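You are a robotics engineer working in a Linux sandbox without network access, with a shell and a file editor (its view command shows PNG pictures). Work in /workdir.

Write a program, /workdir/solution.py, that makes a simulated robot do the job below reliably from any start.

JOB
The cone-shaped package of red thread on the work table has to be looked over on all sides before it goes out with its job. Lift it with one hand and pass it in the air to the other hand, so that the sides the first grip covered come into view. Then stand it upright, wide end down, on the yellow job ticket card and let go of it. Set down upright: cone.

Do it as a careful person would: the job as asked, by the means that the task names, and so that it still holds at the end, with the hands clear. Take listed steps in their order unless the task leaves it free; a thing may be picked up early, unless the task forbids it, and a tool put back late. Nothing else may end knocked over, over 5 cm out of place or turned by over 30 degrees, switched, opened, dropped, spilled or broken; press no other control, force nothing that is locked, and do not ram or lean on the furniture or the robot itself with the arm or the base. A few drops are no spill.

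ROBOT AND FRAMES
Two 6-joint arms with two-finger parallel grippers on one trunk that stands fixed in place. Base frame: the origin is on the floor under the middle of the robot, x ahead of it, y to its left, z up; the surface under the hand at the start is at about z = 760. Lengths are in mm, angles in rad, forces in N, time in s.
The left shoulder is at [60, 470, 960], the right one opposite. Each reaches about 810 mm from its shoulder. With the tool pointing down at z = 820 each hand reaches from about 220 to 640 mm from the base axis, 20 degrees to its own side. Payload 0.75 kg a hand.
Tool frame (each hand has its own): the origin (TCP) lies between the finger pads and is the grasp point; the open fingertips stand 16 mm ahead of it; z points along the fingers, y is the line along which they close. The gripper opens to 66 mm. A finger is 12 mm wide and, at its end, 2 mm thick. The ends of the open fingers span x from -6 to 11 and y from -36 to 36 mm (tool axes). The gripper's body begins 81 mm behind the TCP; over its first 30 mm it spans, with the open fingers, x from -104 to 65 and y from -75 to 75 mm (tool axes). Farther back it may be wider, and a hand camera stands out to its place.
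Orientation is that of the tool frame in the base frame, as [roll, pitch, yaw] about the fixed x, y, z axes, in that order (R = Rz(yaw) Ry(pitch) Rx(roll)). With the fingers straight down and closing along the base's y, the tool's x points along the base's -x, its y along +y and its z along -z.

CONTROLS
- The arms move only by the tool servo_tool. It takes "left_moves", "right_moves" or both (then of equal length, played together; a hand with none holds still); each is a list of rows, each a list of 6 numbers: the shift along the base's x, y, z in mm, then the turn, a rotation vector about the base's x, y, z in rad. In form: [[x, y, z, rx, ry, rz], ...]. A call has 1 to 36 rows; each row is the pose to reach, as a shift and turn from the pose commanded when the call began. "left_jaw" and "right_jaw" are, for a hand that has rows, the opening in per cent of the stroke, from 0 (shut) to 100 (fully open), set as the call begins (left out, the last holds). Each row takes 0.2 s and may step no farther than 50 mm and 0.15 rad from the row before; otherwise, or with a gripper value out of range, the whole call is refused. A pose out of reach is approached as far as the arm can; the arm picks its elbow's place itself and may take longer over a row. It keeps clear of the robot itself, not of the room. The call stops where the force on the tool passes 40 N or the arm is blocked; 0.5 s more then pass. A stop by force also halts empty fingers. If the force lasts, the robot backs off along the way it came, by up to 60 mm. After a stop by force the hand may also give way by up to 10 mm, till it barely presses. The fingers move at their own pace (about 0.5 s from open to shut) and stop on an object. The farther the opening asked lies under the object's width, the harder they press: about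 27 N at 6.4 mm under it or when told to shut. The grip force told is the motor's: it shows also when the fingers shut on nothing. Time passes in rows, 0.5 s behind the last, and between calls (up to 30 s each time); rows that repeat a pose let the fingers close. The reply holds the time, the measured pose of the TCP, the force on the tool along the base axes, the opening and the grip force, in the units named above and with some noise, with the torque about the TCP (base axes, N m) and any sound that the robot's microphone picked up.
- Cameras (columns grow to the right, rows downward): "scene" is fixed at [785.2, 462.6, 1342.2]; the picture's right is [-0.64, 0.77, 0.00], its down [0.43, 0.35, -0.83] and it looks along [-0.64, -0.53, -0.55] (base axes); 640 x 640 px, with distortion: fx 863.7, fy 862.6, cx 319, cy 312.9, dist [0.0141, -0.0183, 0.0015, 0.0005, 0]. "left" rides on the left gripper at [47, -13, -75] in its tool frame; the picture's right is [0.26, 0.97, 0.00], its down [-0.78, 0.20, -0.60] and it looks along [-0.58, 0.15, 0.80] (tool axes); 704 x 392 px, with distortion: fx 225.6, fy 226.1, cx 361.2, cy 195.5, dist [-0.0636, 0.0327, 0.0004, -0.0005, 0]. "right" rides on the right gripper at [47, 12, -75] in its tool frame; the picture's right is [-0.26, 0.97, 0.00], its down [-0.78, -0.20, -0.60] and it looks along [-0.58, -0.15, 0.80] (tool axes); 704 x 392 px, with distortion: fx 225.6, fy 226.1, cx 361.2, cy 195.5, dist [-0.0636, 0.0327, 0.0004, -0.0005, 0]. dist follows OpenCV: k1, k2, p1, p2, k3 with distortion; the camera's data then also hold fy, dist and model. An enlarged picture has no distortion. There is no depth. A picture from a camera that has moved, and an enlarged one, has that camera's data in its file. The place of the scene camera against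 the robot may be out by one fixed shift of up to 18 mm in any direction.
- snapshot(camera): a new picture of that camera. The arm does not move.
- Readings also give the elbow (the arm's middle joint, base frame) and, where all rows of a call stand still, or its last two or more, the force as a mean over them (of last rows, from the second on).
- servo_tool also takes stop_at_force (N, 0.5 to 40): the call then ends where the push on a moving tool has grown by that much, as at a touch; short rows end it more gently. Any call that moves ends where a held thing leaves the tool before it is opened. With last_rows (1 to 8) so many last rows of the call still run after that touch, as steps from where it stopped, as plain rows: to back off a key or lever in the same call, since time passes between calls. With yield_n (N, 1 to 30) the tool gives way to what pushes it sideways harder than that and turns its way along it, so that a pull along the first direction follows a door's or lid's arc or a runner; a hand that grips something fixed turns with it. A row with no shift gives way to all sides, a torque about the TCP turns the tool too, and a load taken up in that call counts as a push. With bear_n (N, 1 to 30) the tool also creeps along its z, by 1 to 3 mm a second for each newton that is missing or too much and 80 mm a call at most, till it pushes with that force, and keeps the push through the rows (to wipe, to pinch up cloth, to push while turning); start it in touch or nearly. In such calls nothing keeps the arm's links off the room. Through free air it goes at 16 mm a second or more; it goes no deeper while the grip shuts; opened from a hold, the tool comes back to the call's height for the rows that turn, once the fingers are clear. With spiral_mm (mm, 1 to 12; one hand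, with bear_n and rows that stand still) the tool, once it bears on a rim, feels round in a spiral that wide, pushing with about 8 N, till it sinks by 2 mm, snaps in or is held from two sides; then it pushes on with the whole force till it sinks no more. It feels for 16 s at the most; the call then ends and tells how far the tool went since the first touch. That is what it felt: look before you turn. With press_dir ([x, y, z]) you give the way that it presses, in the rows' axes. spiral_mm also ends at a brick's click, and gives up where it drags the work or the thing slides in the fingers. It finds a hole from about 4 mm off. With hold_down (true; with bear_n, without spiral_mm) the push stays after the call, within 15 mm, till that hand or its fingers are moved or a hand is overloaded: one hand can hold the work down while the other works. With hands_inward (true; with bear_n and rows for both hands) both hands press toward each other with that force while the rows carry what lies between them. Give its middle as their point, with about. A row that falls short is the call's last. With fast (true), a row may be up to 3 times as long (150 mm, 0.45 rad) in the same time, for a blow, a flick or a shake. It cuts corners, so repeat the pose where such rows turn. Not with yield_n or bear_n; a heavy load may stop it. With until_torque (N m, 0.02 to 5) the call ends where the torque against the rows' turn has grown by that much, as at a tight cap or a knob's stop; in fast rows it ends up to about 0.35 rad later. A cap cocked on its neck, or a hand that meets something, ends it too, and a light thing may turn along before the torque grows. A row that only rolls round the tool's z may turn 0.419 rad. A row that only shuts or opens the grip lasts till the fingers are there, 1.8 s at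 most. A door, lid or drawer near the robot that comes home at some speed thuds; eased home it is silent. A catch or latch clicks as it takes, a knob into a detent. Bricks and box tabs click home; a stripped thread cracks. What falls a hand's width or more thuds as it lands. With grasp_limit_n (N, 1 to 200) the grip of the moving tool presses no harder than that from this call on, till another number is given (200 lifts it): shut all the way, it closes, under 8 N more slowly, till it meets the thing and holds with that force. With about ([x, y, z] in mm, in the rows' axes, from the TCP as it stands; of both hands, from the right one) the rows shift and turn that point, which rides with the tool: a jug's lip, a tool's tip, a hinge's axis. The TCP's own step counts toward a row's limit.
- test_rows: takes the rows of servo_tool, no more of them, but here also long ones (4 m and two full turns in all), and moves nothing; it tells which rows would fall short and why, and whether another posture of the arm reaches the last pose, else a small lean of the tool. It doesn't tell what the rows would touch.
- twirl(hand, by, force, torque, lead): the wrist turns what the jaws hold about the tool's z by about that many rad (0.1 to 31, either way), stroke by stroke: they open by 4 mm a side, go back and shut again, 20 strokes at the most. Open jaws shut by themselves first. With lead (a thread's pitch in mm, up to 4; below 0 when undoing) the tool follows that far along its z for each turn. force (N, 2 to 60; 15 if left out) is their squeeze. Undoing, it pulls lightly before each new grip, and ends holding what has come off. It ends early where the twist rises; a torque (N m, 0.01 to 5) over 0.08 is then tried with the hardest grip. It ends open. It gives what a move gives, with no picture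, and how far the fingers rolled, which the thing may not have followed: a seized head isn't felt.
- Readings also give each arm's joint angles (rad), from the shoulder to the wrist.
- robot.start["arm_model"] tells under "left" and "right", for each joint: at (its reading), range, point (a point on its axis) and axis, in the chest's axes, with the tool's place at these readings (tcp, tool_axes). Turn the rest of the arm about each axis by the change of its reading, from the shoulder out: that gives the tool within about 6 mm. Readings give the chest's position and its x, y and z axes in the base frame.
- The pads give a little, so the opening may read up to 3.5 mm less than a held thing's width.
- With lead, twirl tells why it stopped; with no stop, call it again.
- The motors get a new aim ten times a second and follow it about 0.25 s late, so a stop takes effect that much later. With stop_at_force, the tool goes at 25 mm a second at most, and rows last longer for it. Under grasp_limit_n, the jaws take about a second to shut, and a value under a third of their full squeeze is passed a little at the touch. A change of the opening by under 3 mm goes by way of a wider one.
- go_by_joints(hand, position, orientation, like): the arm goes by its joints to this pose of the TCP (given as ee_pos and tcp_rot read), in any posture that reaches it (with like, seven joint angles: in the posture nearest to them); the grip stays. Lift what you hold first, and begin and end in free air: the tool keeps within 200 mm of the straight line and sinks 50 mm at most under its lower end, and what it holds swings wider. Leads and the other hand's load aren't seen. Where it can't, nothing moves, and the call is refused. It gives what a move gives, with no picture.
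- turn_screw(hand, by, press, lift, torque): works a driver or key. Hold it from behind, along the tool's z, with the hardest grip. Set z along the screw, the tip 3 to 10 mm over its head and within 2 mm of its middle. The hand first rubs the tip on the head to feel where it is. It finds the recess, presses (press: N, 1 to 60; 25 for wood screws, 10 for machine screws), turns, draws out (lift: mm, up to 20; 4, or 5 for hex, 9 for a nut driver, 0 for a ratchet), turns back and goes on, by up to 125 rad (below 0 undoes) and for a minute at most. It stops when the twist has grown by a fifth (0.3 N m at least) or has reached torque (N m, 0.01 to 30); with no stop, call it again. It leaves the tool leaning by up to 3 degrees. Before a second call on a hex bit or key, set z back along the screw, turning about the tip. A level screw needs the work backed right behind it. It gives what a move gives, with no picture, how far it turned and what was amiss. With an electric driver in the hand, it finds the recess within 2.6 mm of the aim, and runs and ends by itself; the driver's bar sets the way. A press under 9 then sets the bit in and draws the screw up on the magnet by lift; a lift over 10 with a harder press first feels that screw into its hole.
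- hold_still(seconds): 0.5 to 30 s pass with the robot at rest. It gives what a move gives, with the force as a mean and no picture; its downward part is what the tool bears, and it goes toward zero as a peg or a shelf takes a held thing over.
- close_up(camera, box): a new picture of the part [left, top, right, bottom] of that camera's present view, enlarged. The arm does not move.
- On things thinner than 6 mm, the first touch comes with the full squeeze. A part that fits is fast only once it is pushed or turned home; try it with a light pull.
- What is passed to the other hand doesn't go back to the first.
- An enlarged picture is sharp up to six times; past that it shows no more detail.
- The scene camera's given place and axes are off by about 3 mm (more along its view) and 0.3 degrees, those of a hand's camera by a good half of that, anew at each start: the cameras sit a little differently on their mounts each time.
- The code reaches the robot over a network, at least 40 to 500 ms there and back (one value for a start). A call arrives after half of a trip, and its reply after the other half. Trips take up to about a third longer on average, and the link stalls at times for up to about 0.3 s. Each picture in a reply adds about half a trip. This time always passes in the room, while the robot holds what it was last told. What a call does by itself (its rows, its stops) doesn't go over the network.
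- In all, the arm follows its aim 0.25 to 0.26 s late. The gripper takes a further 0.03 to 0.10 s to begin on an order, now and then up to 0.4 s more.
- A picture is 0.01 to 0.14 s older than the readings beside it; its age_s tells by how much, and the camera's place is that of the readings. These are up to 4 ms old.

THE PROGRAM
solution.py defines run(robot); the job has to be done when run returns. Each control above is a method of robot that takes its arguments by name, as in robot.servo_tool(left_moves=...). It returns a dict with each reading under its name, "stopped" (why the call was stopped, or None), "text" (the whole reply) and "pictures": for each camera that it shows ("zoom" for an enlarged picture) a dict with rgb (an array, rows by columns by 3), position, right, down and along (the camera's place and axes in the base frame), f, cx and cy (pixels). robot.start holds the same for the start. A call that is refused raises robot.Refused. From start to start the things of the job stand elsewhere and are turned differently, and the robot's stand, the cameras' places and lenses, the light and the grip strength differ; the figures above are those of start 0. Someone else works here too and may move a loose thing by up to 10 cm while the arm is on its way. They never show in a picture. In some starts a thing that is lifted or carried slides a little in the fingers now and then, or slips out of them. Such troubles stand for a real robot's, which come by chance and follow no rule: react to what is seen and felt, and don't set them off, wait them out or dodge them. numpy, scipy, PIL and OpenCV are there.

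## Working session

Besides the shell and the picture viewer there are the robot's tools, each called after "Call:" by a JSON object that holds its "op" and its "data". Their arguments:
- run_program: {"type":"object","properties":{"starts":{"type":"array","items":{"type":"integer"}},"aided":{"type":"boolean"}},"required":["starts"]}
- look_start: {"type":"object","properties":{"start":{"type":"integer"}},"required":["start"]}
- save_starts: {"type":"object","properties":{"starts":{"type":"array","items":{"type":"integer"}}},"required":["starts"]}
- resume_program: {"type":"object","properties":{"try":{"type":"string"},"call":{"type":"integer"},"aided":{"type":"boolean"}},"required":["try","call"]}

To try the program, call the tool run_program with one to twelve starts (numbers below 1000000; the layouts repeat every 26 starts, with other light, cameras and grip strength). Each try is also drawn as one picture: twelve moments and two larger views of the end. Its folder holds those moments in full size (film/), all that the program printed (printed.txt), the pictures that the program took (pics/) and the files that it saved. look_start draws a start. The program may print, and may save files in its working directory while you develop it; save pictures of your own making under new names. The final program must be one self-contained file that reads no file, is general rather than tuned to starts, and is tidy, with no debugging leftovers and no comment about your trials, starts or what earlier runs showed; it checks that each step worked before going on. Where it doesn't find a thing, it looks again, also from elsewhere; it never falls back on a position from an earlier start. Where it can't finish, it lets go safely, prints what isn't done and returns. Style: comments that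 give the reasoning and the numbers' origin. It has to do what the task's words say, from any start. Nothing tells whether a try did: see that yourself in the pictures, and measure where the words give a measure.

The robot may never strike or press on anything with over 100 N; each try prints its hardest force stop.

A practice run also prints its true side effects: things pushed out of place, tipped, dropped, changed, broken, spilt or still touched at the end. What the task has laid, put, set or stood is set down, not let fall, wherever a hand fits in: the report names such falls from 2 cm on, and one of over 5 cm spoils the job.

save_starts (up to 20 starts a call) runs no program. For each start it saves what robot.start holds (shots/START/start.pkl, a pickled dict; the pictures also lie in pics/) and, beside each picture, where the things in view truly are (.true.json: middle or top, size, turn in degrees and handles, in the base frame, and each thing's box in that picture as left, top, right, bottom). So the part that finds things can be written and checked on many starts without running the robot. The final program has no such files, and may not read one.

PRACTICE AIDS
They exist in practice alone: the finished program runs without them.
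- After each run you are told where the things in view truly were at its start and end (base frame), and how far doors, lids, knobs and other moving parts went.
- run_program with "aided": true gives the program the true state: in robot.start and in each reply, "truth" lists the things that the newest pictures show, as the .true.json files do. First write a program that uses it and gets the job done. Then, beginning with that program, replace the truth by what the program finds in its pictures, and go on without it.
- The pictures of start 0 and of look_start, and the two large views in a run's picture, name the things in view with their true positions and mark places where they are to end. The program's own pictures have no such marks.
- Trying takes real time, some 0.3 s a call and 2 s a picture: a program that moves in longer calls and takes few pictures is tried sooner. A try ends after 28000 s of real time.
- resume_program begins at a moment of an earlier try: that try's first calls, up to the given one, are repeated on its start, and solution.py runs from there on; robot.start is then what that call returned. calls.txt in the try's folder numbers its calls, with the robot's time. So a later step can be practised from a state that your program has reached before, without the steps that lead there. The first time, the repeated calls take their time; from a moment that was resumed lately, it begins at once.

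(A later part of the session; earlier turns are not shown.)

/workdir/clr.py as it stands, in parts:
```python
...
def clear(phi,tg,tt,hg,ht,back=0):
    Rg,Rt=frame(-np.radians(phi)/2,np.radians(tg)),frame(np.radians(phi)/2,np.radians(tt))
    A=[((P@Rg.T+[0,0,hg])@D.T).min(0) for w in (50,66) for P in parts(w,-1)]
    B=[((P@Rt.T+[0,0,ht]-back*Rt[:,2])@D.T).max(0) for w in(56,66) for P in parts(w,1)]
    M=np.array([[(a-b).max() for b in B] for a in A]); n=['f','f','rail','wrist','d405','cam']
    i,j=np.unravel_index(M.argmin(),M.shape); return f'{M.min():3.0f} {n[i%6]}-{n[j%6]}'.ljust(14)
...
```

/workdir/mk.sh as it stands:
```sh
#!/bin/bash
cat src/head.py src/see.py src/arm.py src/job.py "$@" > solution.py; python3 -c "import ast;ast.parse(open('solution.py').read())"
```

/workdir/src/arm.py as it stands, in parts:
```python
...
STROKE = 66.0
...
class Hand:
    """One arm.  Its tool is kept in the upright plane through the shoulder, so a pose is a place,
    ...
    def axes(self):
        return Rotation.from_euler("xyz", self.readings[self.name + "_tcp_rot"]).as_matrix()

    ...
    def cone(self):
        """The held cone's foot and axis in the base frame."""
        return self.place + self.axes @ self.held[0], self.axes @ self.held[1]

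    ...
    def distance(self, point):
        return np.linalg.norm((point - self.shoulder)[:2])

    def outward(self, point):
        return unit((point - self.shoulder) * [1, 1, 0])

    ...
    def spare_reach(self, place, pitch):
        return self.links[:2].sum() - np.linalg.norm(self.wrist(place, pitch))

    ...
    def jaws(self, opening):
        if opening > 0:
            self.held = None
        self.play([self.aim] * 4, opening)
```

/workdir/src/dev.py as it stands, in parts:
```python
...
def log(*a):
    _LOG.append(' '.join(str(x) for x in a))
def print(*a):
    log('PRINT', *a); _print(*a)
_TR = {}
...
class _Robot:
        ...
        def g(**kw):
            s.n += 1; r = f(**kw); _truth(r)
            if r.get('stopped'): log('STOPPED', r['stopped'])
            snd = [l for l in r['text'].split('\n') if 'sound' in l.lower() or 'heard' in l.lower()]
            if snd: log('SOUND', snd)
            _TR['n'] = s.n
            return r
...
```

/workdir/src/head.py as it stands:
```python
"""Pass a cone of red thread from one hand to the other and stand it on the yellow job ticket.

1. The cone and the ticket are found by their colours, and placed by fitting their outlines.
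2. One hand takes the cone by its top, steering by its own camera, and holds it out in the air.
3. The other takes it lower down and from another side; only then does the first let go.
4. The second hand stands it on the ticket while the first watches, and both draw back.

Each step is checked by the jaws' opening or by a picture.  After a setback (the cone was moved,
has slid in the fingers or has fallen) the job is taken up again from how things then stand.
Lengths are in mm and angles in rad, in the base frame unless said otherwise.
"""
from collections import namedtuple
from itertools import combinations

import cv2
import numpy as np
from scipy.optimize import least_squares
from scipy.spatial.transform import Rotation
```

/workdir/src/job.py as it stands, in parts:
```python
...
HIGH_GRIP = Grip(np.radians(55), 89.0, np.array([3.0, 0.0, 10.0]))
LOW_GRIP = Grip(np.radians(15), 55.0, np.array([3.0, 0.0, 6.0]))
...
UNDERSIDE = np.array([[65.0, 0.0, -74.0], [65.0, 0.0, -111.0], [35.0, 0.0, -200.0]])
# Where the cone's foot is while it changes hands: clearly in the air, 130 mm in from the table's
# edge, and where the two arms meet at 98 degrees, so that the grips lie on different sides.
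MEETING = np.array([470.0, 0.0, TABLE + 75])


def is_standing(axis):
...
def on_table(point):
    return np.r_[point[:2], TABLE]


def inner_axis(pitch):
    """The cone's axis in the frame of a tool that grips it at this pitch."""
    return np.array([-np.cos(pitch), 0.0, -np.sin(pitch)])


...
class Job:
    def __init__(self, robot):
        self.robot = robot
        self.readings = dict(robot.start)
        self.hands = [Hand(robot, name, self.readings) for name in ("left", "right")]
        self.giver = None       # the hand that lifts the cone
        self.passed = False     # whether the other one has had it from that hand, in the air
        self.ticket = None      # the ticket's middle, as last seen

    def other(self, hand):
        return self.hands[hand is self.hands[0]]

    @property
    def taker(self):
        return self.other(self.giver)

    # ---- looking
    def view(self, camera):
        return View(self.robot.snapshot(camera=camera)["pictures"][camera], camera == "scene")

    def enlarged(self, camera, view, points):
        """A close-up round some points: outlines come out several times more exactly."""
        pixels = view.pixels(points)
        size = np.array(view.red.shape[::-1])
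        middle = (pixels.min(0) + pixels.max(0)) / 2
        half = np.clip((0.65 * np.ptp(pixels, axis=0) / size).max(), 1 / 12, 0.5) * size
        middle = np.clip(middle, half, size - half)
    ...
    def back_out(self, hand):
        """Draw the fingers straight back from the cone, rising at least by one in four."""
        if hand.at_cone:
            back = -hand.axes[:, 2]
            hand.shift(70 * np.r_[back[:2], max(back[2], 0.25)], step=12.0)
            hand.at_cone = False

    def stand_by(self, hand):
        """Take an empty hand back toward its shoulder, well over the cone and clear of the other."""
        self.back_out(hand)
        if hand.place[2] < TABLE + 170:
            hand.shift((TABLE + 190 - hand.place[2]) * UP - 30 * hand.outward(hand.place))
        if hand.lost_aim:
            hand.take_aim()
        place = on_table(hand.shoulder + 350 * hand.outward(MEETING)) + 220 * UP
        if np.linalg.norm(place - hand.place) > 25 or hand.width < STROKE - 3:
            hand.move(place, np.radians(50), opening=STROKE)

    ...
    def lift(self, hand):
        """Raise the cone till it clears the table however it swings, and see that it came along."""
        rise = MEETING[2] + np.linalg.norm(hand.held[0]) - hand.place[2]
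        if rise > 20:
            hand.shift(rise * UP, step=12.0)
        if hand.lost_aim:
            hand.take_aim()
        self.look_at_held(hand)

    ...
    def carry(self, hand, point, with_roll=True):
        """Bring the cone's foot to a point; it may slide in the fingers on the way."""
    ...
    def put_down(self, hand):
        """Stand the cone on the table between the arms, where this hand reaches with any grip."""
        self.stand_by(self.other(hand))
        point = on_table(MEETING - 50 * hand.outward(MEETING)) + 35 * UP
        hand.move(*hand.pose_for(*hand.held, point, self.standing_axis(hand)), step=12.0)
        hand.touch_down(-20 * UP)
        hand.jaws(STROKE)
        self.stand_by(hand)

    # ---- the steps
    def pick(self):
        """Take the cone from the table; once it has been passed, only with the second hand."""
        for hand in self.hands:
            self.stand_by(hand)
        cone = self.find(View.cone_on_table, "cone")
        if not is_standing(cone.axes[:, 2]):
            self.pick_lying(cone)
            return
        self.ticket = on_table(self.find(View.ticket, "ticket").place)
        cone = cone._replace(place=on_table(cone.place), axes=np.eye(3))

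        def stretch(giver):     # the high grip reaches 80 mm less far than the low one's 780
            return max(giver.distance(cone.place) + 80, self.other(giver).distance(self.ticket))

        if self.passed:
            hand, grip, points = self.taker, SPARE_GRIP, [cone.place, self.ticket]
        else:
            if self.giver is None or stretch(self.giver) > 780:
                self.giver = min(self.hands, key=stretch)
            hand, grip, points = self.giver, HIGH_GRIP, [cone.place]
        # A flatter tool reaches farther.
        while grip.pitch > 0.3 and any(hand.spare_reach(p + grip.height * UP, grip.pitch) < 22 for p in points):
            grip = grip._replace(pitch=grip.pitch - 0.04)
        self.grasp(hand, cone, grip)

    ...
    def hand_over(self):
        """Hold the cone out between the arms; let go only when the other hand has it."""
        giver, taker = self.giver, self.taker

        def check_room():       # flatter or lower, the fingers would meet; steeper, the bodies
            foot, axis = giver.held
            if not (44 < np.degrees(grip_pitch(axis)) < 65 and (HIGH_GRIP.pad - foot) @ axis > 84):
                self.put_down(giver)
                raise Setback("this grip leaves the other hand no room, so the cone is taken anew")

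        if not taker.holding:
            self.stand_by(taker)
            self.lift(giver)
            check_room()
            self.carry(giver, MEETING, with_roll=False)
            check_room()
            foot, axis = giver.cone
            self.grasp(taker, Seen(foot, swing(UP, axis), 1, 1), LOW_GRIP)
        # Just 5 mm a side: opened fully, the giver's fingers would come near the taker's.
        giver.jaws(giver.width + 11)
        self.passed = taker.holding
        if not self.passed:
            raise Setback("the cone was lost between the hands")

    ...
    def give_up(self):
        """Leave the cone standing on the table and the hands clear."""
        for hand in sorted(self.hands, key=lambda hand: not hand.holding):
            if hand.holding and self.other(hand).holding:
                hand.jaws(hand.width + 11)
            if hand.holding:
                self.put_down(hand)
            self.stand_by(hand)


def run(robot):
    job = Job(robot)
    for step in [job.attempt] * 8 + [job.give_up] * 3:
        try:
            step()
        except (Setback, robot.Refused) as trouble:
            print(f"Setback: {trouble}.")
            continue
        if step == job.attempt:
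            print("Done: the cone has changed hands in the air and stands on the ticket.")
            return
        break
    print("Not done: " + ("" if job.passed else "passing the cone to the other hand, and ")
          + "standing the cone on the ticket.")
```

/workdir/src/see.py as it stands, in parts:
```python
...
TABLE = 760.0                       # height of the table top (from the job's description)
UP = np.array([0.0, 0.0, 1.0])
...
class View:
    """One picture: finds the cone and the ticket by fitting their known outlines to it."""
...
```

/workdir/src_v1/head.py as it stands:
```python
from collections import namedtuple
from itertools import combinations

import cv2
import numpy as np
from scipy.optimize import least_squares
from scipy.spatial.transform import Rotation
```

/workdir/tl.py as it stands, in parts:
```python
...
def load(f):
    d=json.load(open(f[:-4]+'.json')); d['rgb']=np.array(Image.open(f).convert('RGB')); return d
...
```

```bash
cd /workdir; cut -c1-200 runs/015_start20/log.txt | head -150
```

```text
  2   4.2 l to [290.  206.3 980. ] d 79 err [-2.   2.7 -6.3] p/r [51. -0.] sag [-1 -6 -8 -8] w 66.0 ([445.0, 98.0, 818.0], 0)
  4   8.9 r to [ 290.  -206.3  980. ] d 74 err [-2.  -2.  -5.3] p/r [51.  0.] sag [ -1  -4 -10  -1] w 65.9 ([445.0, 98.0, 818.0], 0)
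       on table (([451. ,  93.3, 766.3]), ([96. , 89.7]), ([451. ,  93.6, 824.8]), (0.96), (0.99)) ([445.0, 98.0, 818.0], 0)
  7  11.2 l to [399.1 143.4 957.2] d 130 err [ 0.6 -0.9 -4.9] p/r [55.  0.] sag [  0 -17 -11   4] w 66.0 ([445.0, 98.0, 818.0], 0)
  8      near [-8.7  9.4 -6.4] [ 2.3  1.1 57.2] 0.96 0.86
  9  13.2 l to [418.3 130.5 903.8] d 53 err [-0.   0.3 -1.4] p/r [56. -0.] sag [ -1 -20 -11   3] w 66.0 ([445.0, 98.0, 818.0], 0)
 10      near [2.1 1.7 1.6] [ 2.1  1.1 57.2] 0.97 0.96
 11  14.9 l to [435.1 117.9 874.7] d 34 err [0.2 0.8 0.5] p/r [56. -0.] sag [ -2 -18 -11   0] w 66.0 ([445.0, 98.0, 818.0], 0)
 12      near [0.5 0.4 0.5] [ 2.2  1.  57.2] 0.97 0.89
 13  16.5 l to [446.  108.6 854.5] d 25 err [ 0.8 -0.6 -0.5] p/r [56. -0.] sag [ -2 -22  -7   0] w 66.0 ([445.0, 98.0, 818.0], 0)
 14      near [0.5 0.3 0.4] [ 2.4  0.9 57.2] 0.98 0.85
 15  18.4 l jaws 0 w 50.0 33.1 ([447.0, 99.0, 819.0], 0)
STOPPED stopped in row 8 (left hand): the held thing left the tool; the commanded pose is now the measured one
 16  20.6 l to [448.2 107.  934. ] d 79 err [ 1.1 -1.6 -3.2] p/r [55.  0.] sag [ -2 -22  -7   0] w 0.0 ([445.0, 104.0, 818.0], 0)
PRINT Setback: the cone has slipped out of the left hand.
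 17  22.6 l to [420.1 132.5 988.3] d 69 err [-0.6 -1.1  1. ] p/r [55.  0.] sag [ -2 -22  -7   0] w 0.0 ([445.0, 104.0, 818.0], 0)
 19  25.4 l to [290.  206.3 980. ] d 148 err [-0.8 -0.3  3.9] p/r [50.  0.] sag [  0 -12  -2  -9] w 65.9 ([445.0, 104.0, 818.0], 0)
       on table (([451.5,  99.3, 766.5]), ([91. , 89.7]), ([451.5,  99.5, 825. ]), (0.96), (0.99)) ([445.0, 104.0, 818.0], 0)
 22  27.7 l to [399.2 148.8 957.2] d 126 err [ 0.4 -1.  -4.2] p/r [55.  0.] sag [  1 -21  -8   7] w 65.9 ([445.0, 104.0, 818.0], 0)
 23      near [-8.9  9.4 -6.5] [ 2.3  1.1 57.2] 0.96 0.86
 24  29.8 l to [418.5 136.2 903.7] d 53 err [ 0.5 -0.1  1.5] p/r [56. -0.] sag [  0 -20  -3   1] w 65.9 ([445.0, 104.0, 818.0], 0)
 25      near [1.8 1.3 1.4] [ 2.2  1.1 57.2] 0.96 0.93
 26  31.6 l to [435.3 123.3 874.5] d 37 err [-1.4  1.6 -2.3] p/r [56.  0.] sag [  0 -21  -6  -5] w 65.9 ([445.0, 104.0, 818.0], 0)
 27      near [0.9 0.5 0.7] [ 2.2  1.  57.2] 0.97 0.95
 28  33.3 l to [446.4 114.2 854.5] d 24 err [0.5 0.4 0.4] p/r [56. -0.] sag [ -1 -21  -4 -10] w 65.9 ([445.0, 104.0, 818.0], 0)
 29      near [0.2 0.3 0.3] [ 2.4  0.9 57.2] 0.98 0.85
 30  35.1 l jaws 0 w 49.7 33.1 ([447.0, 103.0, 819.0], 1)
STOPPED stopped in row 8 (left hand): the held thing left the tool; the commanded pose is now the measured one
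 31  37.3 l to [447.7 112.6 934.8] d 79 err [ 2.2 -1.  -7.8] p/r [55.  0.] sag [ -1 -21  -4 -10] w 0.0 ([444.0, 110.0, 818.0], 0)
PRINT Setback: the cone has slipped out of the left hand.
 32  39.3 l to [419.9 138.9 984.1] d 69 err [-0.  -1.6  1.6] p/r [54.  0.] sag [ -1 -21  -4 -10] w 0.0 ([444.0, 110.0, 818.0], 0)
 34  42.0 l to [290.  206.3 980. ] d 147 err [-0.1 -0.5  4.2] p/r [49.  0.] sag [ 0 -9 -5 -4] w 66.2 ([444.0, 110.0, 818.0], 0)
       on table (([450.6, 105.5, 766.5]), ([85.2, 89.7]), ([450.6, 105.8, 825. ]), (0.96), (0.99)) ([444.0, 110.0, 818.0], 0)
 37  44.3 l to [397.9 154.7 957.2] d 122 err [-0.7 -0.1 -5. ] p/r [55.  0.] sag [  1 -17 -12   5] w 66.2 ([444.0, 110.0, 818.0], 0)
 38      near [-8.9  9.2 -6.3] [ 2.3  1.1 57.2] 0.96 0.88
 39  46.3 l to [417.4 142.  903.9] d 53 err [-0.1  0.1 -0.7] p/r [56.  0.] sag [  1 -19  -9   0] w 66.2 ([444.0, 110.0, 818.0], 0)
 40      near [2.1 1.4 1. ] [ 2.2  1.1 57.2] 0.97 0.95
 41  47.9 l to [434.5 129.3 874.3] d 35 err [0.1 0.4 0.1] p/r [56. -0.] sag [  0 -19  -6  -6] w 66.2 ([444.0, 110.0, 818.0], 0)
 42      near [0.3 0.5 0.9] [ 2.3  1.  57.2] 0.97 0.9
 43  49.6 l to [445.4 120.2 854.5] d 24 err [ 0.9 -0.2  0.1] p/r [56. -0.] sag [ -1 -21  -5  -4] w 66.2 ([444.0, 110.0, 818.0], 0)
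 44      near [0.6 0.3 0.3] [ 2.3  0.9 57.2] 0.98 0.85
 45  51.4 l jaws 0 w 49.6 32.8 ([446.0, 111.0, 819.0], 1)
STOPPED stopped in row 8 (left hand): the held thing left the tool; the commanded pose is now the measured one
 46  53.8 l to [447.2 119.3 934.2] d 79 err [ 0.9  0.5 -2.3] p/r [55.  0.] sag [ -1 -21  -5  -4] w 0.0 ([443.0, 119.0, 818.0], 0)
PRINT Setback: the cone has slipped out of the left hand.
 47  55.8 l to [418.4 146.6 989.3] d 70 err [ 1.5 -1.6  7.1] p/r [54. -0.] sag [ -1 -21  -5  -4] w 0.0 ([443.0, 119.0, 818.0], 0)
 49  58.4 l to [290.  206.3 980. ] d 144 err [0.3 1.  3.2] p/r [50.  0.] sag [ -3 -11  -3 -10] w 66.1 ([443.0, 119.0, 818.0], 0)
       on table (([449.4, 115.4, 767.1]), ([81.9, 89.7]), ([449.5, 115.7, 825.6]), (0.96), (0.99)) ([443.0, 119.0, 818.0], 0)
 52  60.7 l to [396.1 164.  957.2] d 117 err [-0.8 -0.9 -2.9] p/r [55. -0.] sag [  0 -15 -11   4] w 66.1 ([443.0, 119.0, 818.0], 0)
 53      near [-9.4  9.  -6.4] [ 2.3  1.1 57.2] 0.95 0.83
 54  62.7 l to [415.4 151.4 903.9] d 55 err [ 0.8  0.4 -1.2] p/r [56. -0.] sag [ -2 -19  -9   3] w 66.1 ([443.0, 119.0, 818.0], 0)
 55      near [2.  1.3 1.5] [ 2.1  1.2 57.2] 0.97 0.95
 56  64.4 l to [432.4 138.9 874.7] d 34 err [-0.3  0.7  0. ] p/r [56. -0.] sag [ -3 -18  -6  -6] w 66.1 ([443.0, 119.0, 818.0], 0)
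 57      near [0.6 0.6 0.3] [ 2.2  1.  57.2] 0.97 0.91
 58  66.0 l to [443.7 129.9 854.3] d 25 err [ 0.3 -0.8 -0.6] p/r [56. -0.] sag [ -2 -22   0 -13] w 66.1 ([443.0, 119.0, 818.0], 0)
 59      near [0.6 0.4 0.5] [ 2.2  0.9 57.2] 0.98 0.86
 60  67.9 l jaws 0 w 49.8 33.1 ([444.0, 119.0, 819.0], 1)
 61  70.1 l to [444.8 127.4 933.2] d 79 err [-0.1  0.8 -5. ] p/r [56. -0.] sag [ -3 -28 -11   4] w 49.8 ([445.0, 121.0, 893.0], 0)
 62      near [ 0.6 -0.8  0.6] [ 2.1  1.5 57.2] 0.98 0.85
       in hand: pad height 87.7 off [-1.1  2.7  0.9] pitch/side [55.   2.6]
 63  73.0 l to [470.3   2.2 932.7] d 128 err [-1.3 -0.6  1.6] p/r [55. -0.] sag [ -1 -24 -11   2] w 48.8 ([469.0, -6.0, 896.0], 2)
 64      near [ 1.4  1.  -3.7] [ 1.3  0.5 57.3] 0.98 0.83
       in hand: pad height 91.5 off [-1.9  2.3  1.4] pitch/side [54.5  1.2]
 65  76.4 r to [392.3 -89.6 925.9] d 166 err [  1.8   0.4 -11.5] p/r [18.  1.] sag [  2 -31   0  -5] w 65.9 ([469.0, -6.0, 897.0], 2)
 66      near [-10.3   9.3   2.3] [-5.7  2.7 56.9] 0.95 0.92
 67  77.9 r to [377.1 -81.8 922.4] d 20 err [-1.4 -0.7 -3. ] p/r [14. -6.] sag [  0 -33  -4  -9] w 65.9 ([469.0, -7.0, 897.0], 2)
 68      near [0.3 1.3 2.3] [-5.6  2.6 57. ] 0.96 0.92
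 69  79.9 r to [413.1 -37.  911. ] d 59 err [0.5 1.4 4. ] p/r [13. -6.] sag [ -1 -29   0  -7] w 65.9 ([469.0, -7.0, 897.0], 2)
 70      near [ 3.1 -3.7  0.5] [-5.6  3.  56.9] 0.97 0.93
 71  81.8 r to [438.8 -12.3 902.9] d 36 err [ 0.   0.2 -0.3] p/r [14. -7.] sag [ -1 -32   0   1] w 65.9 ([469.0, -7.0, 897.0], 2)
 72      near [ 0.7 -1.9 -0.5] [-5.5  3.4 56.9] 0.97 0.94
 73  83.5 r to [455.1   5.  896.4] d 24 err [ 0.2  0.1 -0.3] p/r [14. -7.] sag [ -1 -34   0   4] w 65.9 ([469.0, -7.0, 897.0], 2)
 74      near [ 0.8 -1.2 -0.5] [-5.2  3.5 56.9] 0.97 0.93
 75  85.3 r jaws 0 w 57.7 32.8 ([470.0, -7.0, 896.0], 2)
 76  86.7 l jaws 60 w 59.9 0.1 ([470.0, -7.0, 896.0], 2)
 77  88.7 l to [442.8  30.3 991.6] d 70 err [-0.2 -0.6 -2.1] p/r [55.  0.] sag [  0 -29 -11   2] w 59.9 ([470.0, -7.0, 896.0], 2)
 78  91.5 l to [290.  206.3 980. ] d 233 err [1.3 1.  7.8] p/r [49. -0.] sag [ -5 -11  -2  -9] w 66.2 ([470.0, -7.0, 895.0], 2)
 79      near [ 0.7  0.  -0.3] [-5.5  3.9 56.9] 0.95 0.95
       in hand: pad height 53.5 off [-1.3 -1.7  4.6] pitch/side [15.2  0.5]
 81  94.2 r to [552.8 -19.6 869. ] d 103 err [-1.1  0.1 -3.3] p/r [16.  0.] sag [ -2 -35   1 -12] w 57.7 ([564.0, -33.0, 867.0], 6)
 82      near [-0.4 -0.3  0.2] [ 0.5  0.9 57.3] 0.95 0.95
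       in hand: pad height 53.3 off [-1.1 -1.5  4.2] pitch/side [15.2  0.6]
 83  96.9 l to [450.1  87.6 949.4] d 203 err [-1.6 -1.5 -5.1] p/r [49.  0.] sag [ -1 -19  -8   2] w 66.2 ([565.0, -34.0, 867.0], 6)
 84      near [ 9.5 -2.9 -6.3] [ 6.3 -2.9 56.9] 0.93 0.75
 85      near [-0.1  0.5  0.2] [ 6.1 -2.8 56.9] 0.96 0.76
       gauge [-12.8  15.9 -45.2] [ 3.6 -3.9] true (([-15.,  20., -48.]), 6)
 86  99.0 r to [535.8   0.3 835.4] d 39 err [ 1.  -0.9 -0.1] p/r [16. -5.] sag [  0 -35   2 -14] w 57.7 ([550.0, -14.0, 837.0], 1)
 87      near [ 8.1 -3.8 -6.8] [ 3.   1.3 57.2] 0.94 0.71
 88      near [-0.4  0.8  1.1] [ 2.4  1.6 57.2] 0.97 0.73
       gauge [ -0.3   0.9 -17.6] [-0.   0.5] true (([  0.,   0., -18.]), 1)
INJECT DROP
 91 103.4 r to [536.5   0.3 813.7] d 21 err [0.  2.3 3.7] p/r [16. -5.] sag [  0 -35   2 -14] w 57.0 ([548.0, -13.0, 819.0], 0)
PRINT Setback: the cone has slipped out (injected).
 92 105.7 l to [290.  206.3 980. ] d 203 err [ 0.1 -0.5  3.4] p/r [49.  0.] sag [  0 -11  -7   4] w 66.2 ([549.0, -12.0, 819.0], 0)
 93 107.7 r to [488.6 -44.5 836.3] d 69 err [-1.8 -0.4 -3.6] p/r [16. -5.] sag [ -2 -40  -2  -9] w 57.0 ([499.0, -60.0, 834.0], 1)
 94 109.5 r to [465.5 -66.1 950. ] d 121 err [-0.8 -0.   2. ] p/r [15. -5.] sag [ -3 -38  -7   6] w 57.0 ([475.0, -80.0, 953.0], 1)
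SOUND ['heard: thud']
 95 112.3 r to [ 290.  -206.3  980. ] d 225 err [-0.3 -2.9  6.9] p/r [49. -1.] sag [  2 -10 -15   9] w 66.1 ([475.0, -82.0, 819.0], 0)
       on table (([479.9, -87.1, 766.8]), ([70.2, 89.9]), ([480. , -87. , 825.3]), (0.96), (0.99)) ([475.0, -82.0, 819.0], 0)
 98 114.8 r to [ 414.6 -146.7  930.6] d 150 err [ 1.   2.4 -5.5] p/r [46.  0.] sag [  0 -30  -1  -4] w 66.1 ([475.0, -82.0, 819.0], 0)
 99      near [-3.4  8.8 -4.3] [-3.5  3.1 57.1] 0.95 0.97
100 116.1 r to [ 407.6 -135.8  925.5] d 11 err [-2.1 -1.4 -4.5] p/r [45. -0.] sag [ -1 -33 -10   1] w 66.1 ([475.0, -82.0, 819.0], 0)
101      near [0.6 1.8 0.4] [-3.3  3.5 57.1] 0.95 0.97
102 118.1 r to [ 438.5 -104.7  885.5] d 58 err [1.6 1.5 4.2] p/r [45.  0.] sag [ -1 -29  -1  -6] w 66.1 ([475.0, -82.0, 819.0], 0)
103      near [ 0.  -0.9  0.8] [-3.2  3.4 57.1] 0.97 0.86
104 120.0 r to [457.5 -87.5 860.1] d 37 err [ 1.  -0.2 -0.6] p/r [45. -0.] sag [  1 -32   1  -6] w 66.1 ([475.0, -82.0, 819.0], 0)
105      near [-1.4  0.1  0. ] [-3.3  3.1 57.1] 0.97 0.86
106 121.4 r to [468.8 -75.6 842.5] d 23 err [-0.7 -0.3 -0.5] p/r [45. -0.] sag [  0 -32   0 -10] w 66.1 ([475.0, -82.0, 819.0], 0)
107      near [-0.1  0.3  0.5] [-3.   3.2 57.1] 0.98 0.86
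108 123.2 r jaws 0 w 53.4 32.7 ([475.0, -81.0, 819.0], 1)
109 125.5 r to [468.6 -74.2 920.1] d 77 err [-1.2  1.1 -2.6] p/r [45.  0.] sag [ -3 -36  -3  -2] w 53.4 ([473.0, -79.0, 894.0], 1)
110      near [0.9 1.7 0.2] [-3.3  3.  57.1] 0.98 0.86
       in hand: pad height 75.7 off [-3.2  0.2  3.3] pitch/side [44.8  4.2]
112 127.9 r to [537.1 -35.1 894.8] d 82 err [ 0.4 -1.2 -1.3] p/r [45.  6.] sag [ -1 -38   0 -10] w 53.4 ([543.0, -40.0, 871.0], 5)
113      near [ 0.2 -0.3  0.1] [ 0.1  0.3 57.3] 0.98 0.86
       in hand: pad height 75.5 off [-3.2 -0.1  3.2] pitch/side [44.9  4.2]
114 130.4 l to [436.7  76.4 949.4] d 201 err [-0.9  0.5 -5.6] p/r [50. -0.] sag [  1 -20  -8   0] w 66.2 ([543.0, -41.0, 871.0], 5)
115      near [ 2.5  5.7 -4.5] [ 5.9 -3.1 56.9] 0.93 0.8
116      near [-0.2  0.4  0.4] [ 5.8 -3.  56.9] 0.97 0.82
       gauge [ -8.3   8.2 -49.5] [ 3.4 -4. ] true (([-11.,  12., -52.]), 5)
117 132.5 r to [525.5 -22.5 859.1] d 39 err [-0.4 -1.3 -1.8] p/r [46. -1.] sag [  0 -38  -5  -9] w 53.4 ([532.0, -30.0, 834.0], 1)
118      near [ 0.5  3.4 -4.9] [ 2.3  2.1 57.2] 0.94 0.79
119      near [-0.3  0.7  0.5] [ 2.3  2.1 57.2] 0.98 0.8
       gauge [  1.1   3.  -14.8] [-0.2  1. ] true (([  2.,   1., -15.]), 1)
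120 134.9 r to [526.2 -20.8 838.5] d 19 err [1.5 2.1 3.5] p/r [46. -2.] sag [  0 -38  -5  -9] w 53.4 ([535.0, -25.0, 819.0], 1)
122      near [ 0.   2.8 -4.9] [ 2.   2.  57.2] 0.94 0.78
123      near [-0.5  1.   0.9] [ 2.   2.  57.2] 0.98 0.79
       gauge [-1.6 -1.7  0.1] [-0.5  0.9] true (([-1., -3.,  0.]), 1)
124 138.0 r jaws 66 w 65.9 0.1 ([535.0, -25.0, 819.0], 0)
125 140.1 r to [492.3 -52.1 892.3] d 70 err [0.1 0.8 1.8] p/r [45. -2.] sag [ -1 -36  -6  -3] w 65.9 ([535.0, -25.0, 819.0], 0)
126 141.5 r to [470.8 -72.2 950. ] d 63 err [-0.3  0.3  2.5] p/r [45. -2.] sag [ -2 -31  -6  -3] w 65.9 ([535.0, -25.0, 819.0], 0)
127 143.9 r to [ 290.  -206.3  980. ] d 226 err [0.1 0.3 5.2] p/r [49. -0.] sag [ -2 -17  -6   1] w 65.9 ([535.0, -25.0, 819.0], 0)
128      near [ 0.4  2.7 -6.1] [ 2.6  1.1 57.2] 0.95 0.98
129      near [-0.6  1.1  1.5] [ 2.1  1.4 57.2] 0.97 0.99
       gauge [-1.7 -1.7  0.5] [-0.3  0.3] true (([-1., -3.,  0.]), 0)
130 146.8 l to [290.  206.3 980. ] d 200 err [0.2 0.9 4.6] p/r [49. -0.] sag [-1 -6 -8 -2] w 66.2 ([535.0, -25.0, 819.0], 0)
PRINT Done: the cone has changed hands in the air and stands on the ticket.
```

View /workdir/runs/015_start16/film.png

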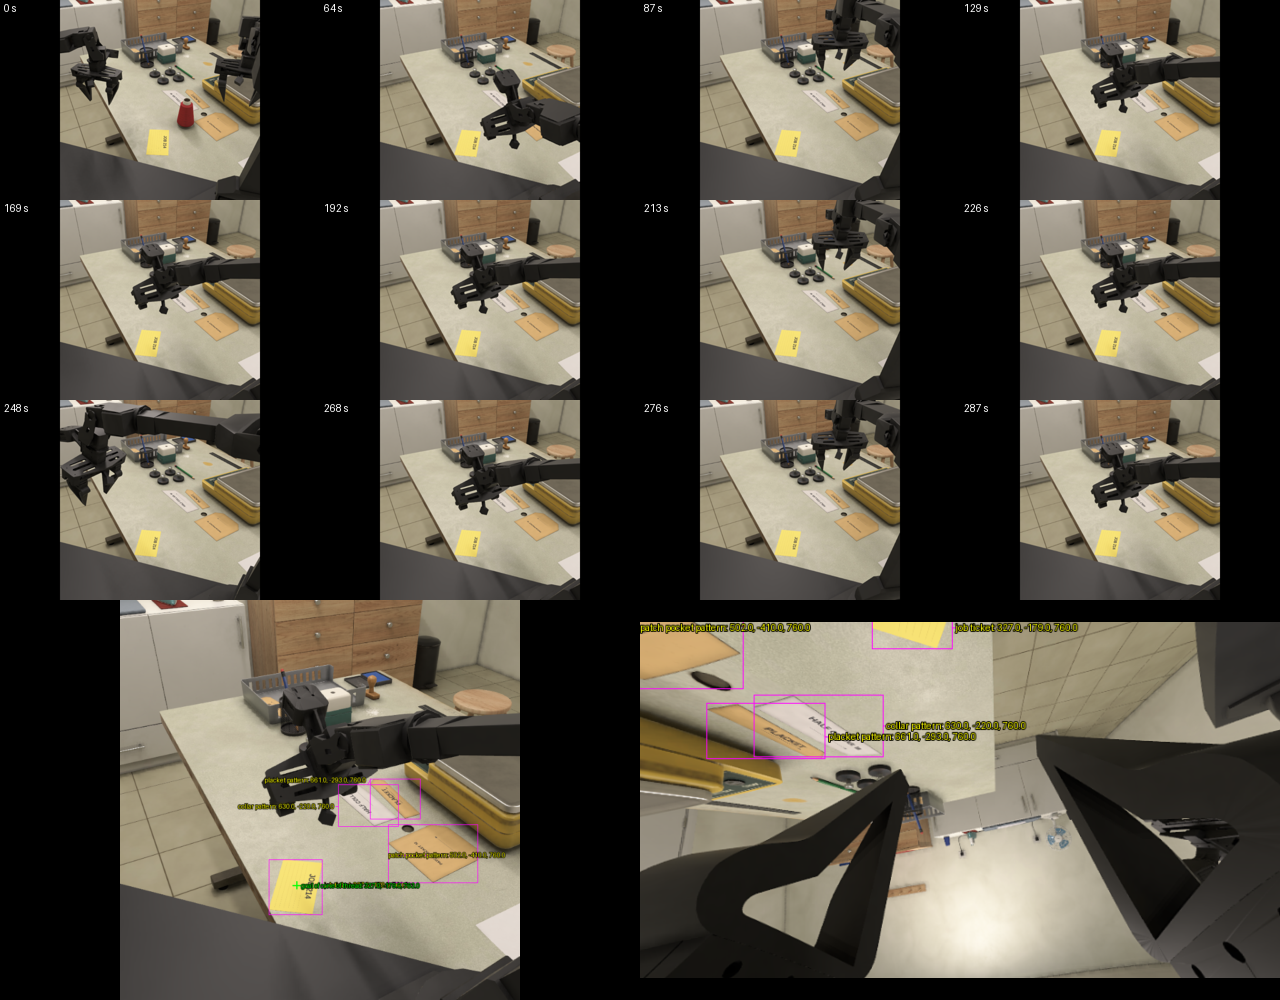

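```bash
cd /workdir; for s in 1 24 16; do echo == $s; grep -n -B3 -A3 -E "STOPPED|INJECT" runs/015_start$s/log.txt | cut -c1-190; done; grep -E "in hand" runs/015_start1/log.txt
```

```text
== 1
10- 14  23.4 l to [520.   52.5 859. ] d 24 err [ 0.7 -0.  -0. ] p/r [56.  0.] sag [  0 -24  -1 -12] w 66.0 ([518.0, 41.0, 818.0], 0)
11- 15      near [0.7 0.3 0.4] [ 3.3  1.6 57.2] 0.98 0.86
12- 16  25.4 l jaws 0 w 49.2 33.1 ([521.0, 43.0, 819.0], 0)
13:STOPPED stopped in row 8 (left hand): the held thing left the tool; the commanded pose is now the measured one
14- 17  28.7 l to [521.5  52.5 933.5] d 74 err [ 1.8  0.7 -3.5] p/r [56. -0.] sag [  0 -24  -1 -12] w 0.2 ([526.0, 64.0, 818.0], 0)
15-PRINT Setback: the cone has slipped out of the left hand.
16- 18  30.8 l to [494.3  79.1 988.2] d 70 err [ 2.8 -1.7 12.9] p/r [54. -0.] sag [  0 -24  -1 -12] w 0.2 ([526.0, 64.0, 818.0], 0)
--
56- 57      near [ 9.3 11.7 -7.6] [ 4.6 -0.9 57.1] 0.94 0.79
57- 58      near [-0.6  1.   1.3] [ 3.9 -0.1 57.2] 0.98 0.81
58-       gauge [  3.5   5.6 -35.4] [ 0.7 -1.2] true (([  4.,   5., -37.]), 2)
59:INJECT DROP
60- 61  82.9 r to [ 466.2 -113.9  845.5] d 21 err [2.3 0.6 4.8] p/r [14. -1.] sag [ -5 -34  -4 -18] w 50.2 ([477.0, -109.0, 819.0], 0)
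61-PRINT Setback: the cone has slipped out (injected).
62- 62  85.4 l to [290.  206.4 980. ] d 225 err [0.8 0.8 4.8] p/r [49. -0.] sag [ -2  -9 -16  11] w 65.7 ([478.0, -109.0, 819.0], 0)
--
73- 74 100.3 r to [ 407.6 -159.1  849.8] d 24 err [ 0.9 -0.6  1.1] p/r [44. -0.] sag [  0 -27   0 -16] w 65.8 ([414.0, -157.0, 819.0], 0)
74- 75      near [-0.3 -0.1 -0.1] [-1.3  0.6 57.3] 0.98 0.81
75- 76 102.3 r jaws 0 w 51.3 33.3 ([416.0, -158.0, 819.0], 1)
76:STOPPED stopped in row 7 (right hand): the held thing left the tool; the commanded pose is now the measured one
77- 77 104.6 r to [ 410.3 -160.7  922.5] d 71 err [ 1.5  1.1 -0.1] p/r [44. -0.] sag [  0 -27   0 -16] w 0.0 ([412.0, -161.0, 819.0], 0)
78-PRINT Setback: the cone has slipped out of the right hand.
79- 78 106.7 r to [ 373.8 -193.1  970.7] d 70 err [ 1.7  0.7 12.6] p/r [41. -0.] sag [  0 -27   0 -16] w 0.0 ([412.0, -161.0, 819.0], 0)
--
88- 89 117.6 r to [ 405.7 -164.   849.9] d 23 err [-0.1 -0.   0.9] p/r [44.  0.] sag [  0 -18  -2  -9] w 65.9 ([412.0, -161.0, 819.0], 0)
89- 90      near [-0.  0. -0.] [-1.2  0.7 57.3] 0.98 0.82
90- 91 119.6 r jaws 0 w 51.6 33.1 ([411.0, -160.0, 819.0], 0)
91:STOPPED stopped in row 7 (right hand): the held thing left the tool; the commanded pose is now the measured one
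92- 92 122.0 r to [ 405.5 -162.2  921.9] d 70 err [-1.4  0.5 -0.9] p/r [44. -1.] sag [  0 -18  -2  -9] w 0.0 ([408.0, -164.0, 818.0], 0)
93-PRINT Setback: the cone has slipped out of the right hand.
94- 93 124.1 r to [ 366.6 -195.2  969.7] d 69 err [2.5 1.8 9.5] p/r [42. -1.] sag [  0 -18  -2  -9] w 0.0 ([408.0, -164.0, 818.0], 0)
== 24
41- 41      near [ -5.7  20.1 -14.3] [-2.6 -4.3 57.1] 0.94 0.84
42- 42      near [-0.1  0.8  0.9] [-3.  -3.7 57.1] 0.98 0.86
43-       gauge [ 17.2 -17.8 -46.7] [-0.6 -0.2] true (([ 20., -18., -48.]), 0)
44:INJECT DROP
45- 45  52.8 r to [ 425.5 -190.2  836.3] d 40 err [ 2.2 -1.1  3. ] p/r [16. -0.] sag [  0 -18  -8 -12] w 53.0 ([424.0, -167.0, 819.0], 0)
46-PRINT Setback: the cone has slipped out (injected).
47- 46  55.3 l to [290.  206.2 980. ] d 252 err [1.1 0.3 5.3] p/r [49.  0.] sag [ -2  -4 -18  14] w 66.0 ([424.0, -167.0, 819.0], 0)
--
61- 60  69.7 r to [ 361.9 -222.4  848.8] d 23 err [-1.2 -1.1 -1.4] p/r [45. -0.] sag [ -2 -17  -9   4] w 66.0 ([360.0, -210.0, 818.0], 0)
62- 61      near [ 0.7 -0.8  0.2] [ 0.6 -0.3 57.3] 0.98 0.86
63- 62  71.4 r jaws 0 w 52.2 32.6 ([360.0, -209.0, 819.0], 0)
64:STOPPED stopped in row 7 (right hand): the held thing left the tool; the commanded pose is now the measured one
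65- 63  73.9 r to [ 361.9 -223.3  919.7] d 71 err [ 2.  -0.7  4.3] p/r [45. -1.] sag [ -2 -17  -9   4] w 0.1 ([355.0, -223.0, 818.0], 0)
66-PRINT Setback: the cone has slipped out of the right hand.
67- 64  75.8 r to [ 325.4 -255.4  973.3] d 69 err [ 3.5 -1.   8.7] p/r [43. -1.] sag [ -2 -17  -9   4] w 0.1 ([355.0, -223.0, 818.0], 0)
== 16
45- 44      near [ 0.5 -5.8 -9.8] [ 0.9  2.5 57.2] 0.95 0.83
46- 45      near [-0.7 -0.1  0.9] [ 0.6  2.3 57.2] 0.97 0.84
47-       gauge [ -0.6  -1.  -14.9] [0.4 0.3] true (([  1.,   0., -15.]), 1)
48:INJECT DROP
49- 48  57.1 l to [ 338.5 -209.8  816.8] d 18 err [-1.4 -2.5  3.3] p/r [15. -0.] sag [ -1 -28 -11  -3] w 57.6 ([339.0, -213.0, 819.0], 0)
50-PRINT Setback: the cone has slipped out (injected).
51- 49  59.0 l to [ 311.7 -149.6  837.9] d 70 err [-1.5  0.7 -6.1] p/r [16. -1.] sag [  0 -36 -11  -8] w 57.6 ([312.0, -150.0, 830.0], 1)
       in hand: pad height 87.3 off [-2.7  3.8  2.2] pitch/side [55.2  3.7]
       in hand: pad height 87.6 off [-2.8  3.3  2.2] pitch/side [54.9  3.8]
       in hand: pad height 53.8 off [-1.  -0.2  3.8] pitch/side [14.7  0.2]
       in hand: pad height 59.9 off [-0.5 -0.1  1.9] pitch/side [15.   0.2]
       in hand: pad height 77.2 off [-2.  -0.2  2. ] pitch/side [44.9  1.2]
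       in hand: pad height 77.7 off [-2.   0.1  2. ] pitch/side [44.8  1.1]
```

```bash
cd /workdir; for d in runs/0*; do n=$(cat $d/printed.txt $d/log.txt 2>/dev/null | grep -E "left the tool" | wc -l); m=$(grep -ciE "slipped" $d/printed.txt 2>/dev/null); [ "$n$m" != "00" ] && echo $d $n $m $(grep -hE "left the tool" $d/log.txt 2>/dev/null | grep -oE "row [0-9]+ \([a-z]+" | tr '\n' ' '); done; ls runs | wc -l
```

```text
runs/009_start9 1 1 row 14 (left row 14 (left
runs/010_start17 1 1 row 8 (left row 8 (left
runs/010_start21 1 1 row 8 (left row 8 (left
runs/012_start20 1 1 row 8 (left
runs/013_start21 1 1 row 4 (left
runs/014_start31 0 1
runs/015_start1 3 4 row 8 (left row 7 (right row 7 (right
runs/015_start12 0 1
runs/015_start16 0 1
runs/015_start20 3 4 row 8 (left row 8 (left row 8 (left
runs/015_start24 1 2 row 7 (right
runs/015_start7 0 1
63
```

```bash
cd /workdir; python3 - <<'EOF'
s = open('src/job.py').read()
def rep(a, b, n=1):
    global s
    assert s.count(a) == n, (a, s.count(a))
    s = s.replace(a, b)
rep('''# Where the cone's foot is while it changes hands: clearly in the air, 130 mm in from the table's
# edge, and where the two arms meet at 98 degrees, so that the grips lie on different sides.
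MEETING = np.array([470.0, 0.0, TABLE + 75])

''', '''CARRY_HEIGHT = 75.0     # of the cone's foot: clearly in the air, and over the flat things lying about

''')
rep('''def inner_axis(pitch):''', '''def meeting_point(bearing):
    """Where the cone's foot is while it changes hands.  At 470 mm from the robot's middle the arms
    meet at 98 degrees whatever the bearing, so that the two grips lie on different sides."""
    return np.array([470 * np.cos(bearing), 470 * np.sin(bearing), TABLE + CARRY_HEIGHT])


def inner_axis(pitch):''')
rep('''        self.ticket = None      # the ticket's middle, as last seen
''', '''        self.ticket = None      # the ticket's middle, as last seen
        self.meeting = meeting_point(0.0)
''')
rep('''        if hand.at_cone:
            back = -hand.axes[:, 2]
''', '''        if hand.at_cone:
            if hand.pressing:
                hand.ease()
            back = -hand.axes[:, 2]
''')
rep('''        place = on_table(hand.shoulder + 350 * hand.outward(MEETING)) + 220 * UP
''', '''        out = min(hand.distance(self.meeting) - 250, 350)
        place = on_table(hand.shoulder + out * hand.outward(self.meeting)) + 220 * UP
''')
rep('''        rise = MEETING[2] + np.linalg.norm(hand.held[0]) - hand.place[2]
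''', '''        rise = TABLE + CARRY_HEIGHT + np.linalg.norm(hand.held[0]) - hand.place[2]
''')
rep('''        point = on_table(MEETING - 50 * hand.outward(MEETING)) + 35 * UP
''', '''        point = on_table(self.meeting - 50 * hand.outward(self.meeting)) + 35 * UP
''')
rep('''self.carry(giver, MEETING, with_roll=False)''', '''self.carry(giver, self.meeting, with_roll=False)''')
rep('''        # Just 5 mm a side: opened fully, the giver's fingers would come near the taker's.
        giver.jaws(giver.width + 11)
''', '''        giver.ease()
''')
rep('''                hand.jaws(hand.width + 11)
''', '''                hand.ease()
''')
rep('''    # ---- the steps
''', '''    # ---- the steps
    def choose_meeting(self, cone):
        """Straight ahead suits both arms best, but the table's edge may run at a slant.  So keep to
        the bearings between the cone and the ticket, where there surely is table under the cone,
        as far as both hands reach."""
        wanted = np.clip(0.0, *sorted(np.arctan2(p[1], p[0]) for p in (cone, self.ticket)))
        for bearing in np.linspace(wanted, 0.0, 12):
            self.meeting = meeting_point(bearing)
            if all(hand.spare_reach(self.meeting + grip.height * UP, grip.pitch) > 45
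                   for hand, grip in ((self.giver, HIGH_GRIP), (self.taker, LOW_GRIP))):
                break

''')
rep('''                self.giver = min(self.hands, key=stretch)
''', '''                self.giver = min(self.hands, key=stretch)
            self.choose_meeting(cone.place)
''')
rep("[job.attempt] * 8", "[job.attempt] * 12")
open('src/job.py', 'w').write(s)
s = open('src/arm.py').read()
rep('''    @property
    def holding(self):
''', '''    @property
    def pressing(self):
        return self.readings[self.name + "_grip_force"] > 5     # about 30 N shut, 0 otherwise

    @property
    def holding(self):
''')
s += '''
    def ease(self):
        """Let go by 5 mm a side only: opened fully, the fingers would come near the other hand's."""
        self.jaws(self.width + 11)
'''
open('src/arm.py', 'w').write(s)
EOF
cat > tmeet.py <<'EOF'
import pickle, json
exec(open('src/head.py').read()+open('src/see.py').read()+open('src/arm.py').read()+open('src/job.py').read())
np.set_printoptions(precision=0,suppress=True,linewidth=200)
class R: pass
for i in range(26):
    r=R(); r.start=pickle.load(open(f'shots/{i}/start.pkl','rb'))
    T={t['name']:t for t in json.load(open(f'shots/{i}/pics/000_scene.true.json'))['things']}
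    c0=np.array(T['cone of thread']['centre'][:2]+[760]); t0=np.array(T['job ticket']['centre'])
    j=Job(r); j.ticket=t0
    j.giver=min(j.hands,key=lambda g:max(g.distance(c0)+80,j.other(g).distance(t0)))
    j.choose_meeting(c0)
    print(i,j.giver.name,j.meeting,[round(h.spare_reach(j.meeting+g.height*UP,g.pitch)) for h,g in((j.giver,HIGH_GRIP),(j.taker,LOW_GRIP))], [round(h.distance(j.meeting)) for h in j.hands], j.hands[0].links, [ (h.shoulder) for h in j.hands])
print(r.start['arm_model']['left']['range'], j.hands[0].zero, j.hands[0].sense)
EOF
python3 tmeet.py
```

```text
0 left [469.  31. 835.] [104, 152] [600, 647] [306. 300. 200.] [array([ 60., 470., 960.]), array([  60., -470.,  960.])]
1 left [470.   0. 835.] [81, 175] [624, 624] [306. 300. 200.] [array([ 60., 470., 960.]), array([  60., -470.,  960.])]
2 left [470.   0. 835.] [81, 175] [624, 624] [306. 300. 200.] [array([ 60., 470., 960.]), array([  60., -470.,  960.])]
3 left [470.   0. 835.] [81, 175] [624, 624] [306. 300. 200.] [array([ 60., 470., 960.]), array([  60., -470.,  960.])]
4 left [470.   0. 835.] [81, 175] [624, 624] [306. 300. 200.] [array([ 60., 470., 960.]), array([  60., -470.,  960.])]
5 left [470.   0. 835.] [81, 174] [624, 624] [306. 300. 200.] [array([ 60., 470., 960.]), array([  60., -470.,  960.])]
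6 left [470.   0. 835.] [81, 175] [624, 624] [306. 300. 200.] [array([ 60., 470., 960.]), array([  60., -470.,  960.])]
7 left [470.   0. 835.] [81, 175] [624, 624] [306. 300. 200.] [array([ 60., 470., 960.]), array([  60., -470.,  960.])]
8 left [470.   0. 835.] [81, 175] [624, 624] [306. 300. 200.] [array([ 60., 470., 960.]), array([  60., -470.,  960.])]
9 left [470.   0. 835.] [81, 175] [624, 624] [306. 300. 200.] [array([ 60., 470., 960.]), array([  60., -470.,  960.])]
10 left [470.   0. 835.] [81, 175] [624, 624] [306. 300. 200.] [array([ 60., 470., 960.]), array([  60., -470.,  960.])]
11 left [470.   0. 835.] [81, 175] [624, 624] [306. 300. 200.] [array([ 60., 470., 960.]), array([  60., -470.,  960.])]
12 left [470.   0. 835.] [81, 175] [624, 623] [306. 300. 200.] [array([ 60., 470., 960.]), array([  60., -470.,  960.])]
13 left [470.   0. 835.] [81, 175] [624, 624] [306. 300. 200.] [array([ 60., 470., 960.]), array([  60., -470.,  960.])]
14 left [470.   0. 835.] [81, 175] [624, 624] [306. 300. 200.] [array([ 60., 470., 960.]), array([  60., -470.,  960.])]
15 left [470.   0. 835.] [81, 174] [624, 624] [306. 300. 200.] [array([ 60., 470., 960.]), array([  60., -470.,  960.])]
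16 right [ 433. -182.  835.] [226, 47] [751, 472] [306. 300. 200.] [array([ 60., 470., 960.]), array([  60., -470.,  960.])]
17 left [470.   0. 835.] [81, 175] [624, 623] [306. 300. 200.] [array([ 60., 470., 960.]), array([  60., -470.,  960.])]
18 left [470.   0. 835.] [81, 175] [624, 624] [306. 300. 200.] [array([ 60., 470., 960.]), array([  60., -470.,  960.])]
19 left [470.   0. 835.] [81, 175] [624, 623] [306. 300. 200.] [array([ 60., 470., 960.]), array([  60., -470.,  960.])]
20 left [470.   0. 835.] [81, 175] [624, 624] [306. 300. 200.] [array([ 60., 470., 960.]), array([  60., -470.,  960.])]
21 left [470.   0. 835.] [81, 175] [624, 624] [306. 300. 200.] [array([ 60., 470., 960.]), array([  60., -470.,  960.])]
22 left [470.   0. 835.] [81, 175] [624, 624] [306. 300. 200.] [array([ 60., 470., 960.]), array([  60., -470.,  960.])]
23 left [470.   7. 835.] [86, 169] [618, 629] [306. 300. 200.] [array([ 60., 470., 960.]), array([  60., -470.,  960.])]
24 left [470.   0. 835.] [81, 175] [624, 624] [306. 300. 200.] [array([ 60., 470., 960.]), array([  60., -470.,  960.])]
25 left [470.   0. 835.] [81, 175] [624, 624] [306. 300. 200.] [array([ 60., 470., 960.]), array([  60., -470.,  960.])]
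[[-3.05433, 3.05433], [-1.81514, 1.22173], [0.0, 0.0], [0.03491, 3.10669], [-3.05433, 3.05433], [-1.8326, 2.19911], [-3.05433, 3.05433]] [0. 1. 0. 0. 2.] [-1.  1.  1.  1.  1.]
```

```bash
cd /workdir; sed -i 's/grip.pitch) > 45$/grip.pitch) > 60/' src/job.py; python3 tmeet.py | sed -n 17p; cat > src/inj_drop.py <<'EOF'

# dev: the second hand's jaws gape for a moment, once, at a chosen move after the pass
_play0 = Hand.play
_D = {}
_attempt0 = Job.attempt
def _at(self):
    if not hasattr(self, 'seen_once'):
        self.seen_once = True
        _D.clear(); _D['job'] = self
        _D['left'] = WHICH
    _attempt0(self)
Job.attempt = _at
def _play(self, aims, opening=None):
    job = _D.get('job')
    if job and job.passed and self is job.taker and self.holding and opening is None and 'done' not in _D:
        if _D['left'] == 0:
            _D['done'] = True
            log('INJECT DROP')
            k = int(len(aims) * SHARE)
            if k: _play0(self, aims[:k])
            _play0(self, (aims[k:] + [aims[-1]] * 3)[:3], STROKE)
            _play0(self, aims[k + 3:] + [aims[-1]] * 4, 0)
            return
        _D['left'] -= 1
    _play0(self, aims, opening)
Hand.play = _play
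_cot = View.cone_on_table
def _cot2(self):
    s = _cot(self)
    log('       on table', s and (s.place, np.degrees([np.arctan2(s.axes[1,2], s.axes[0,2]), np.arcsin(s.axes[2,2])]), s.place + 58.5 * s.axes[:,2], round(s.score, 2), round(s.share, 2)), _TR.get('c'))
    return s
View.cone_on_table = _cot2
WHICH, SHARE = 0, 0.2
EOF
./mk.sh src/dev.py src/inj_drop.py
```

```text
16 right [ 442. -160.  835.] [207, 62] [737, 492] [306. 300. 200.] [array([ 60., 470., 960.]), array([  60., -470.,  960.])]
```

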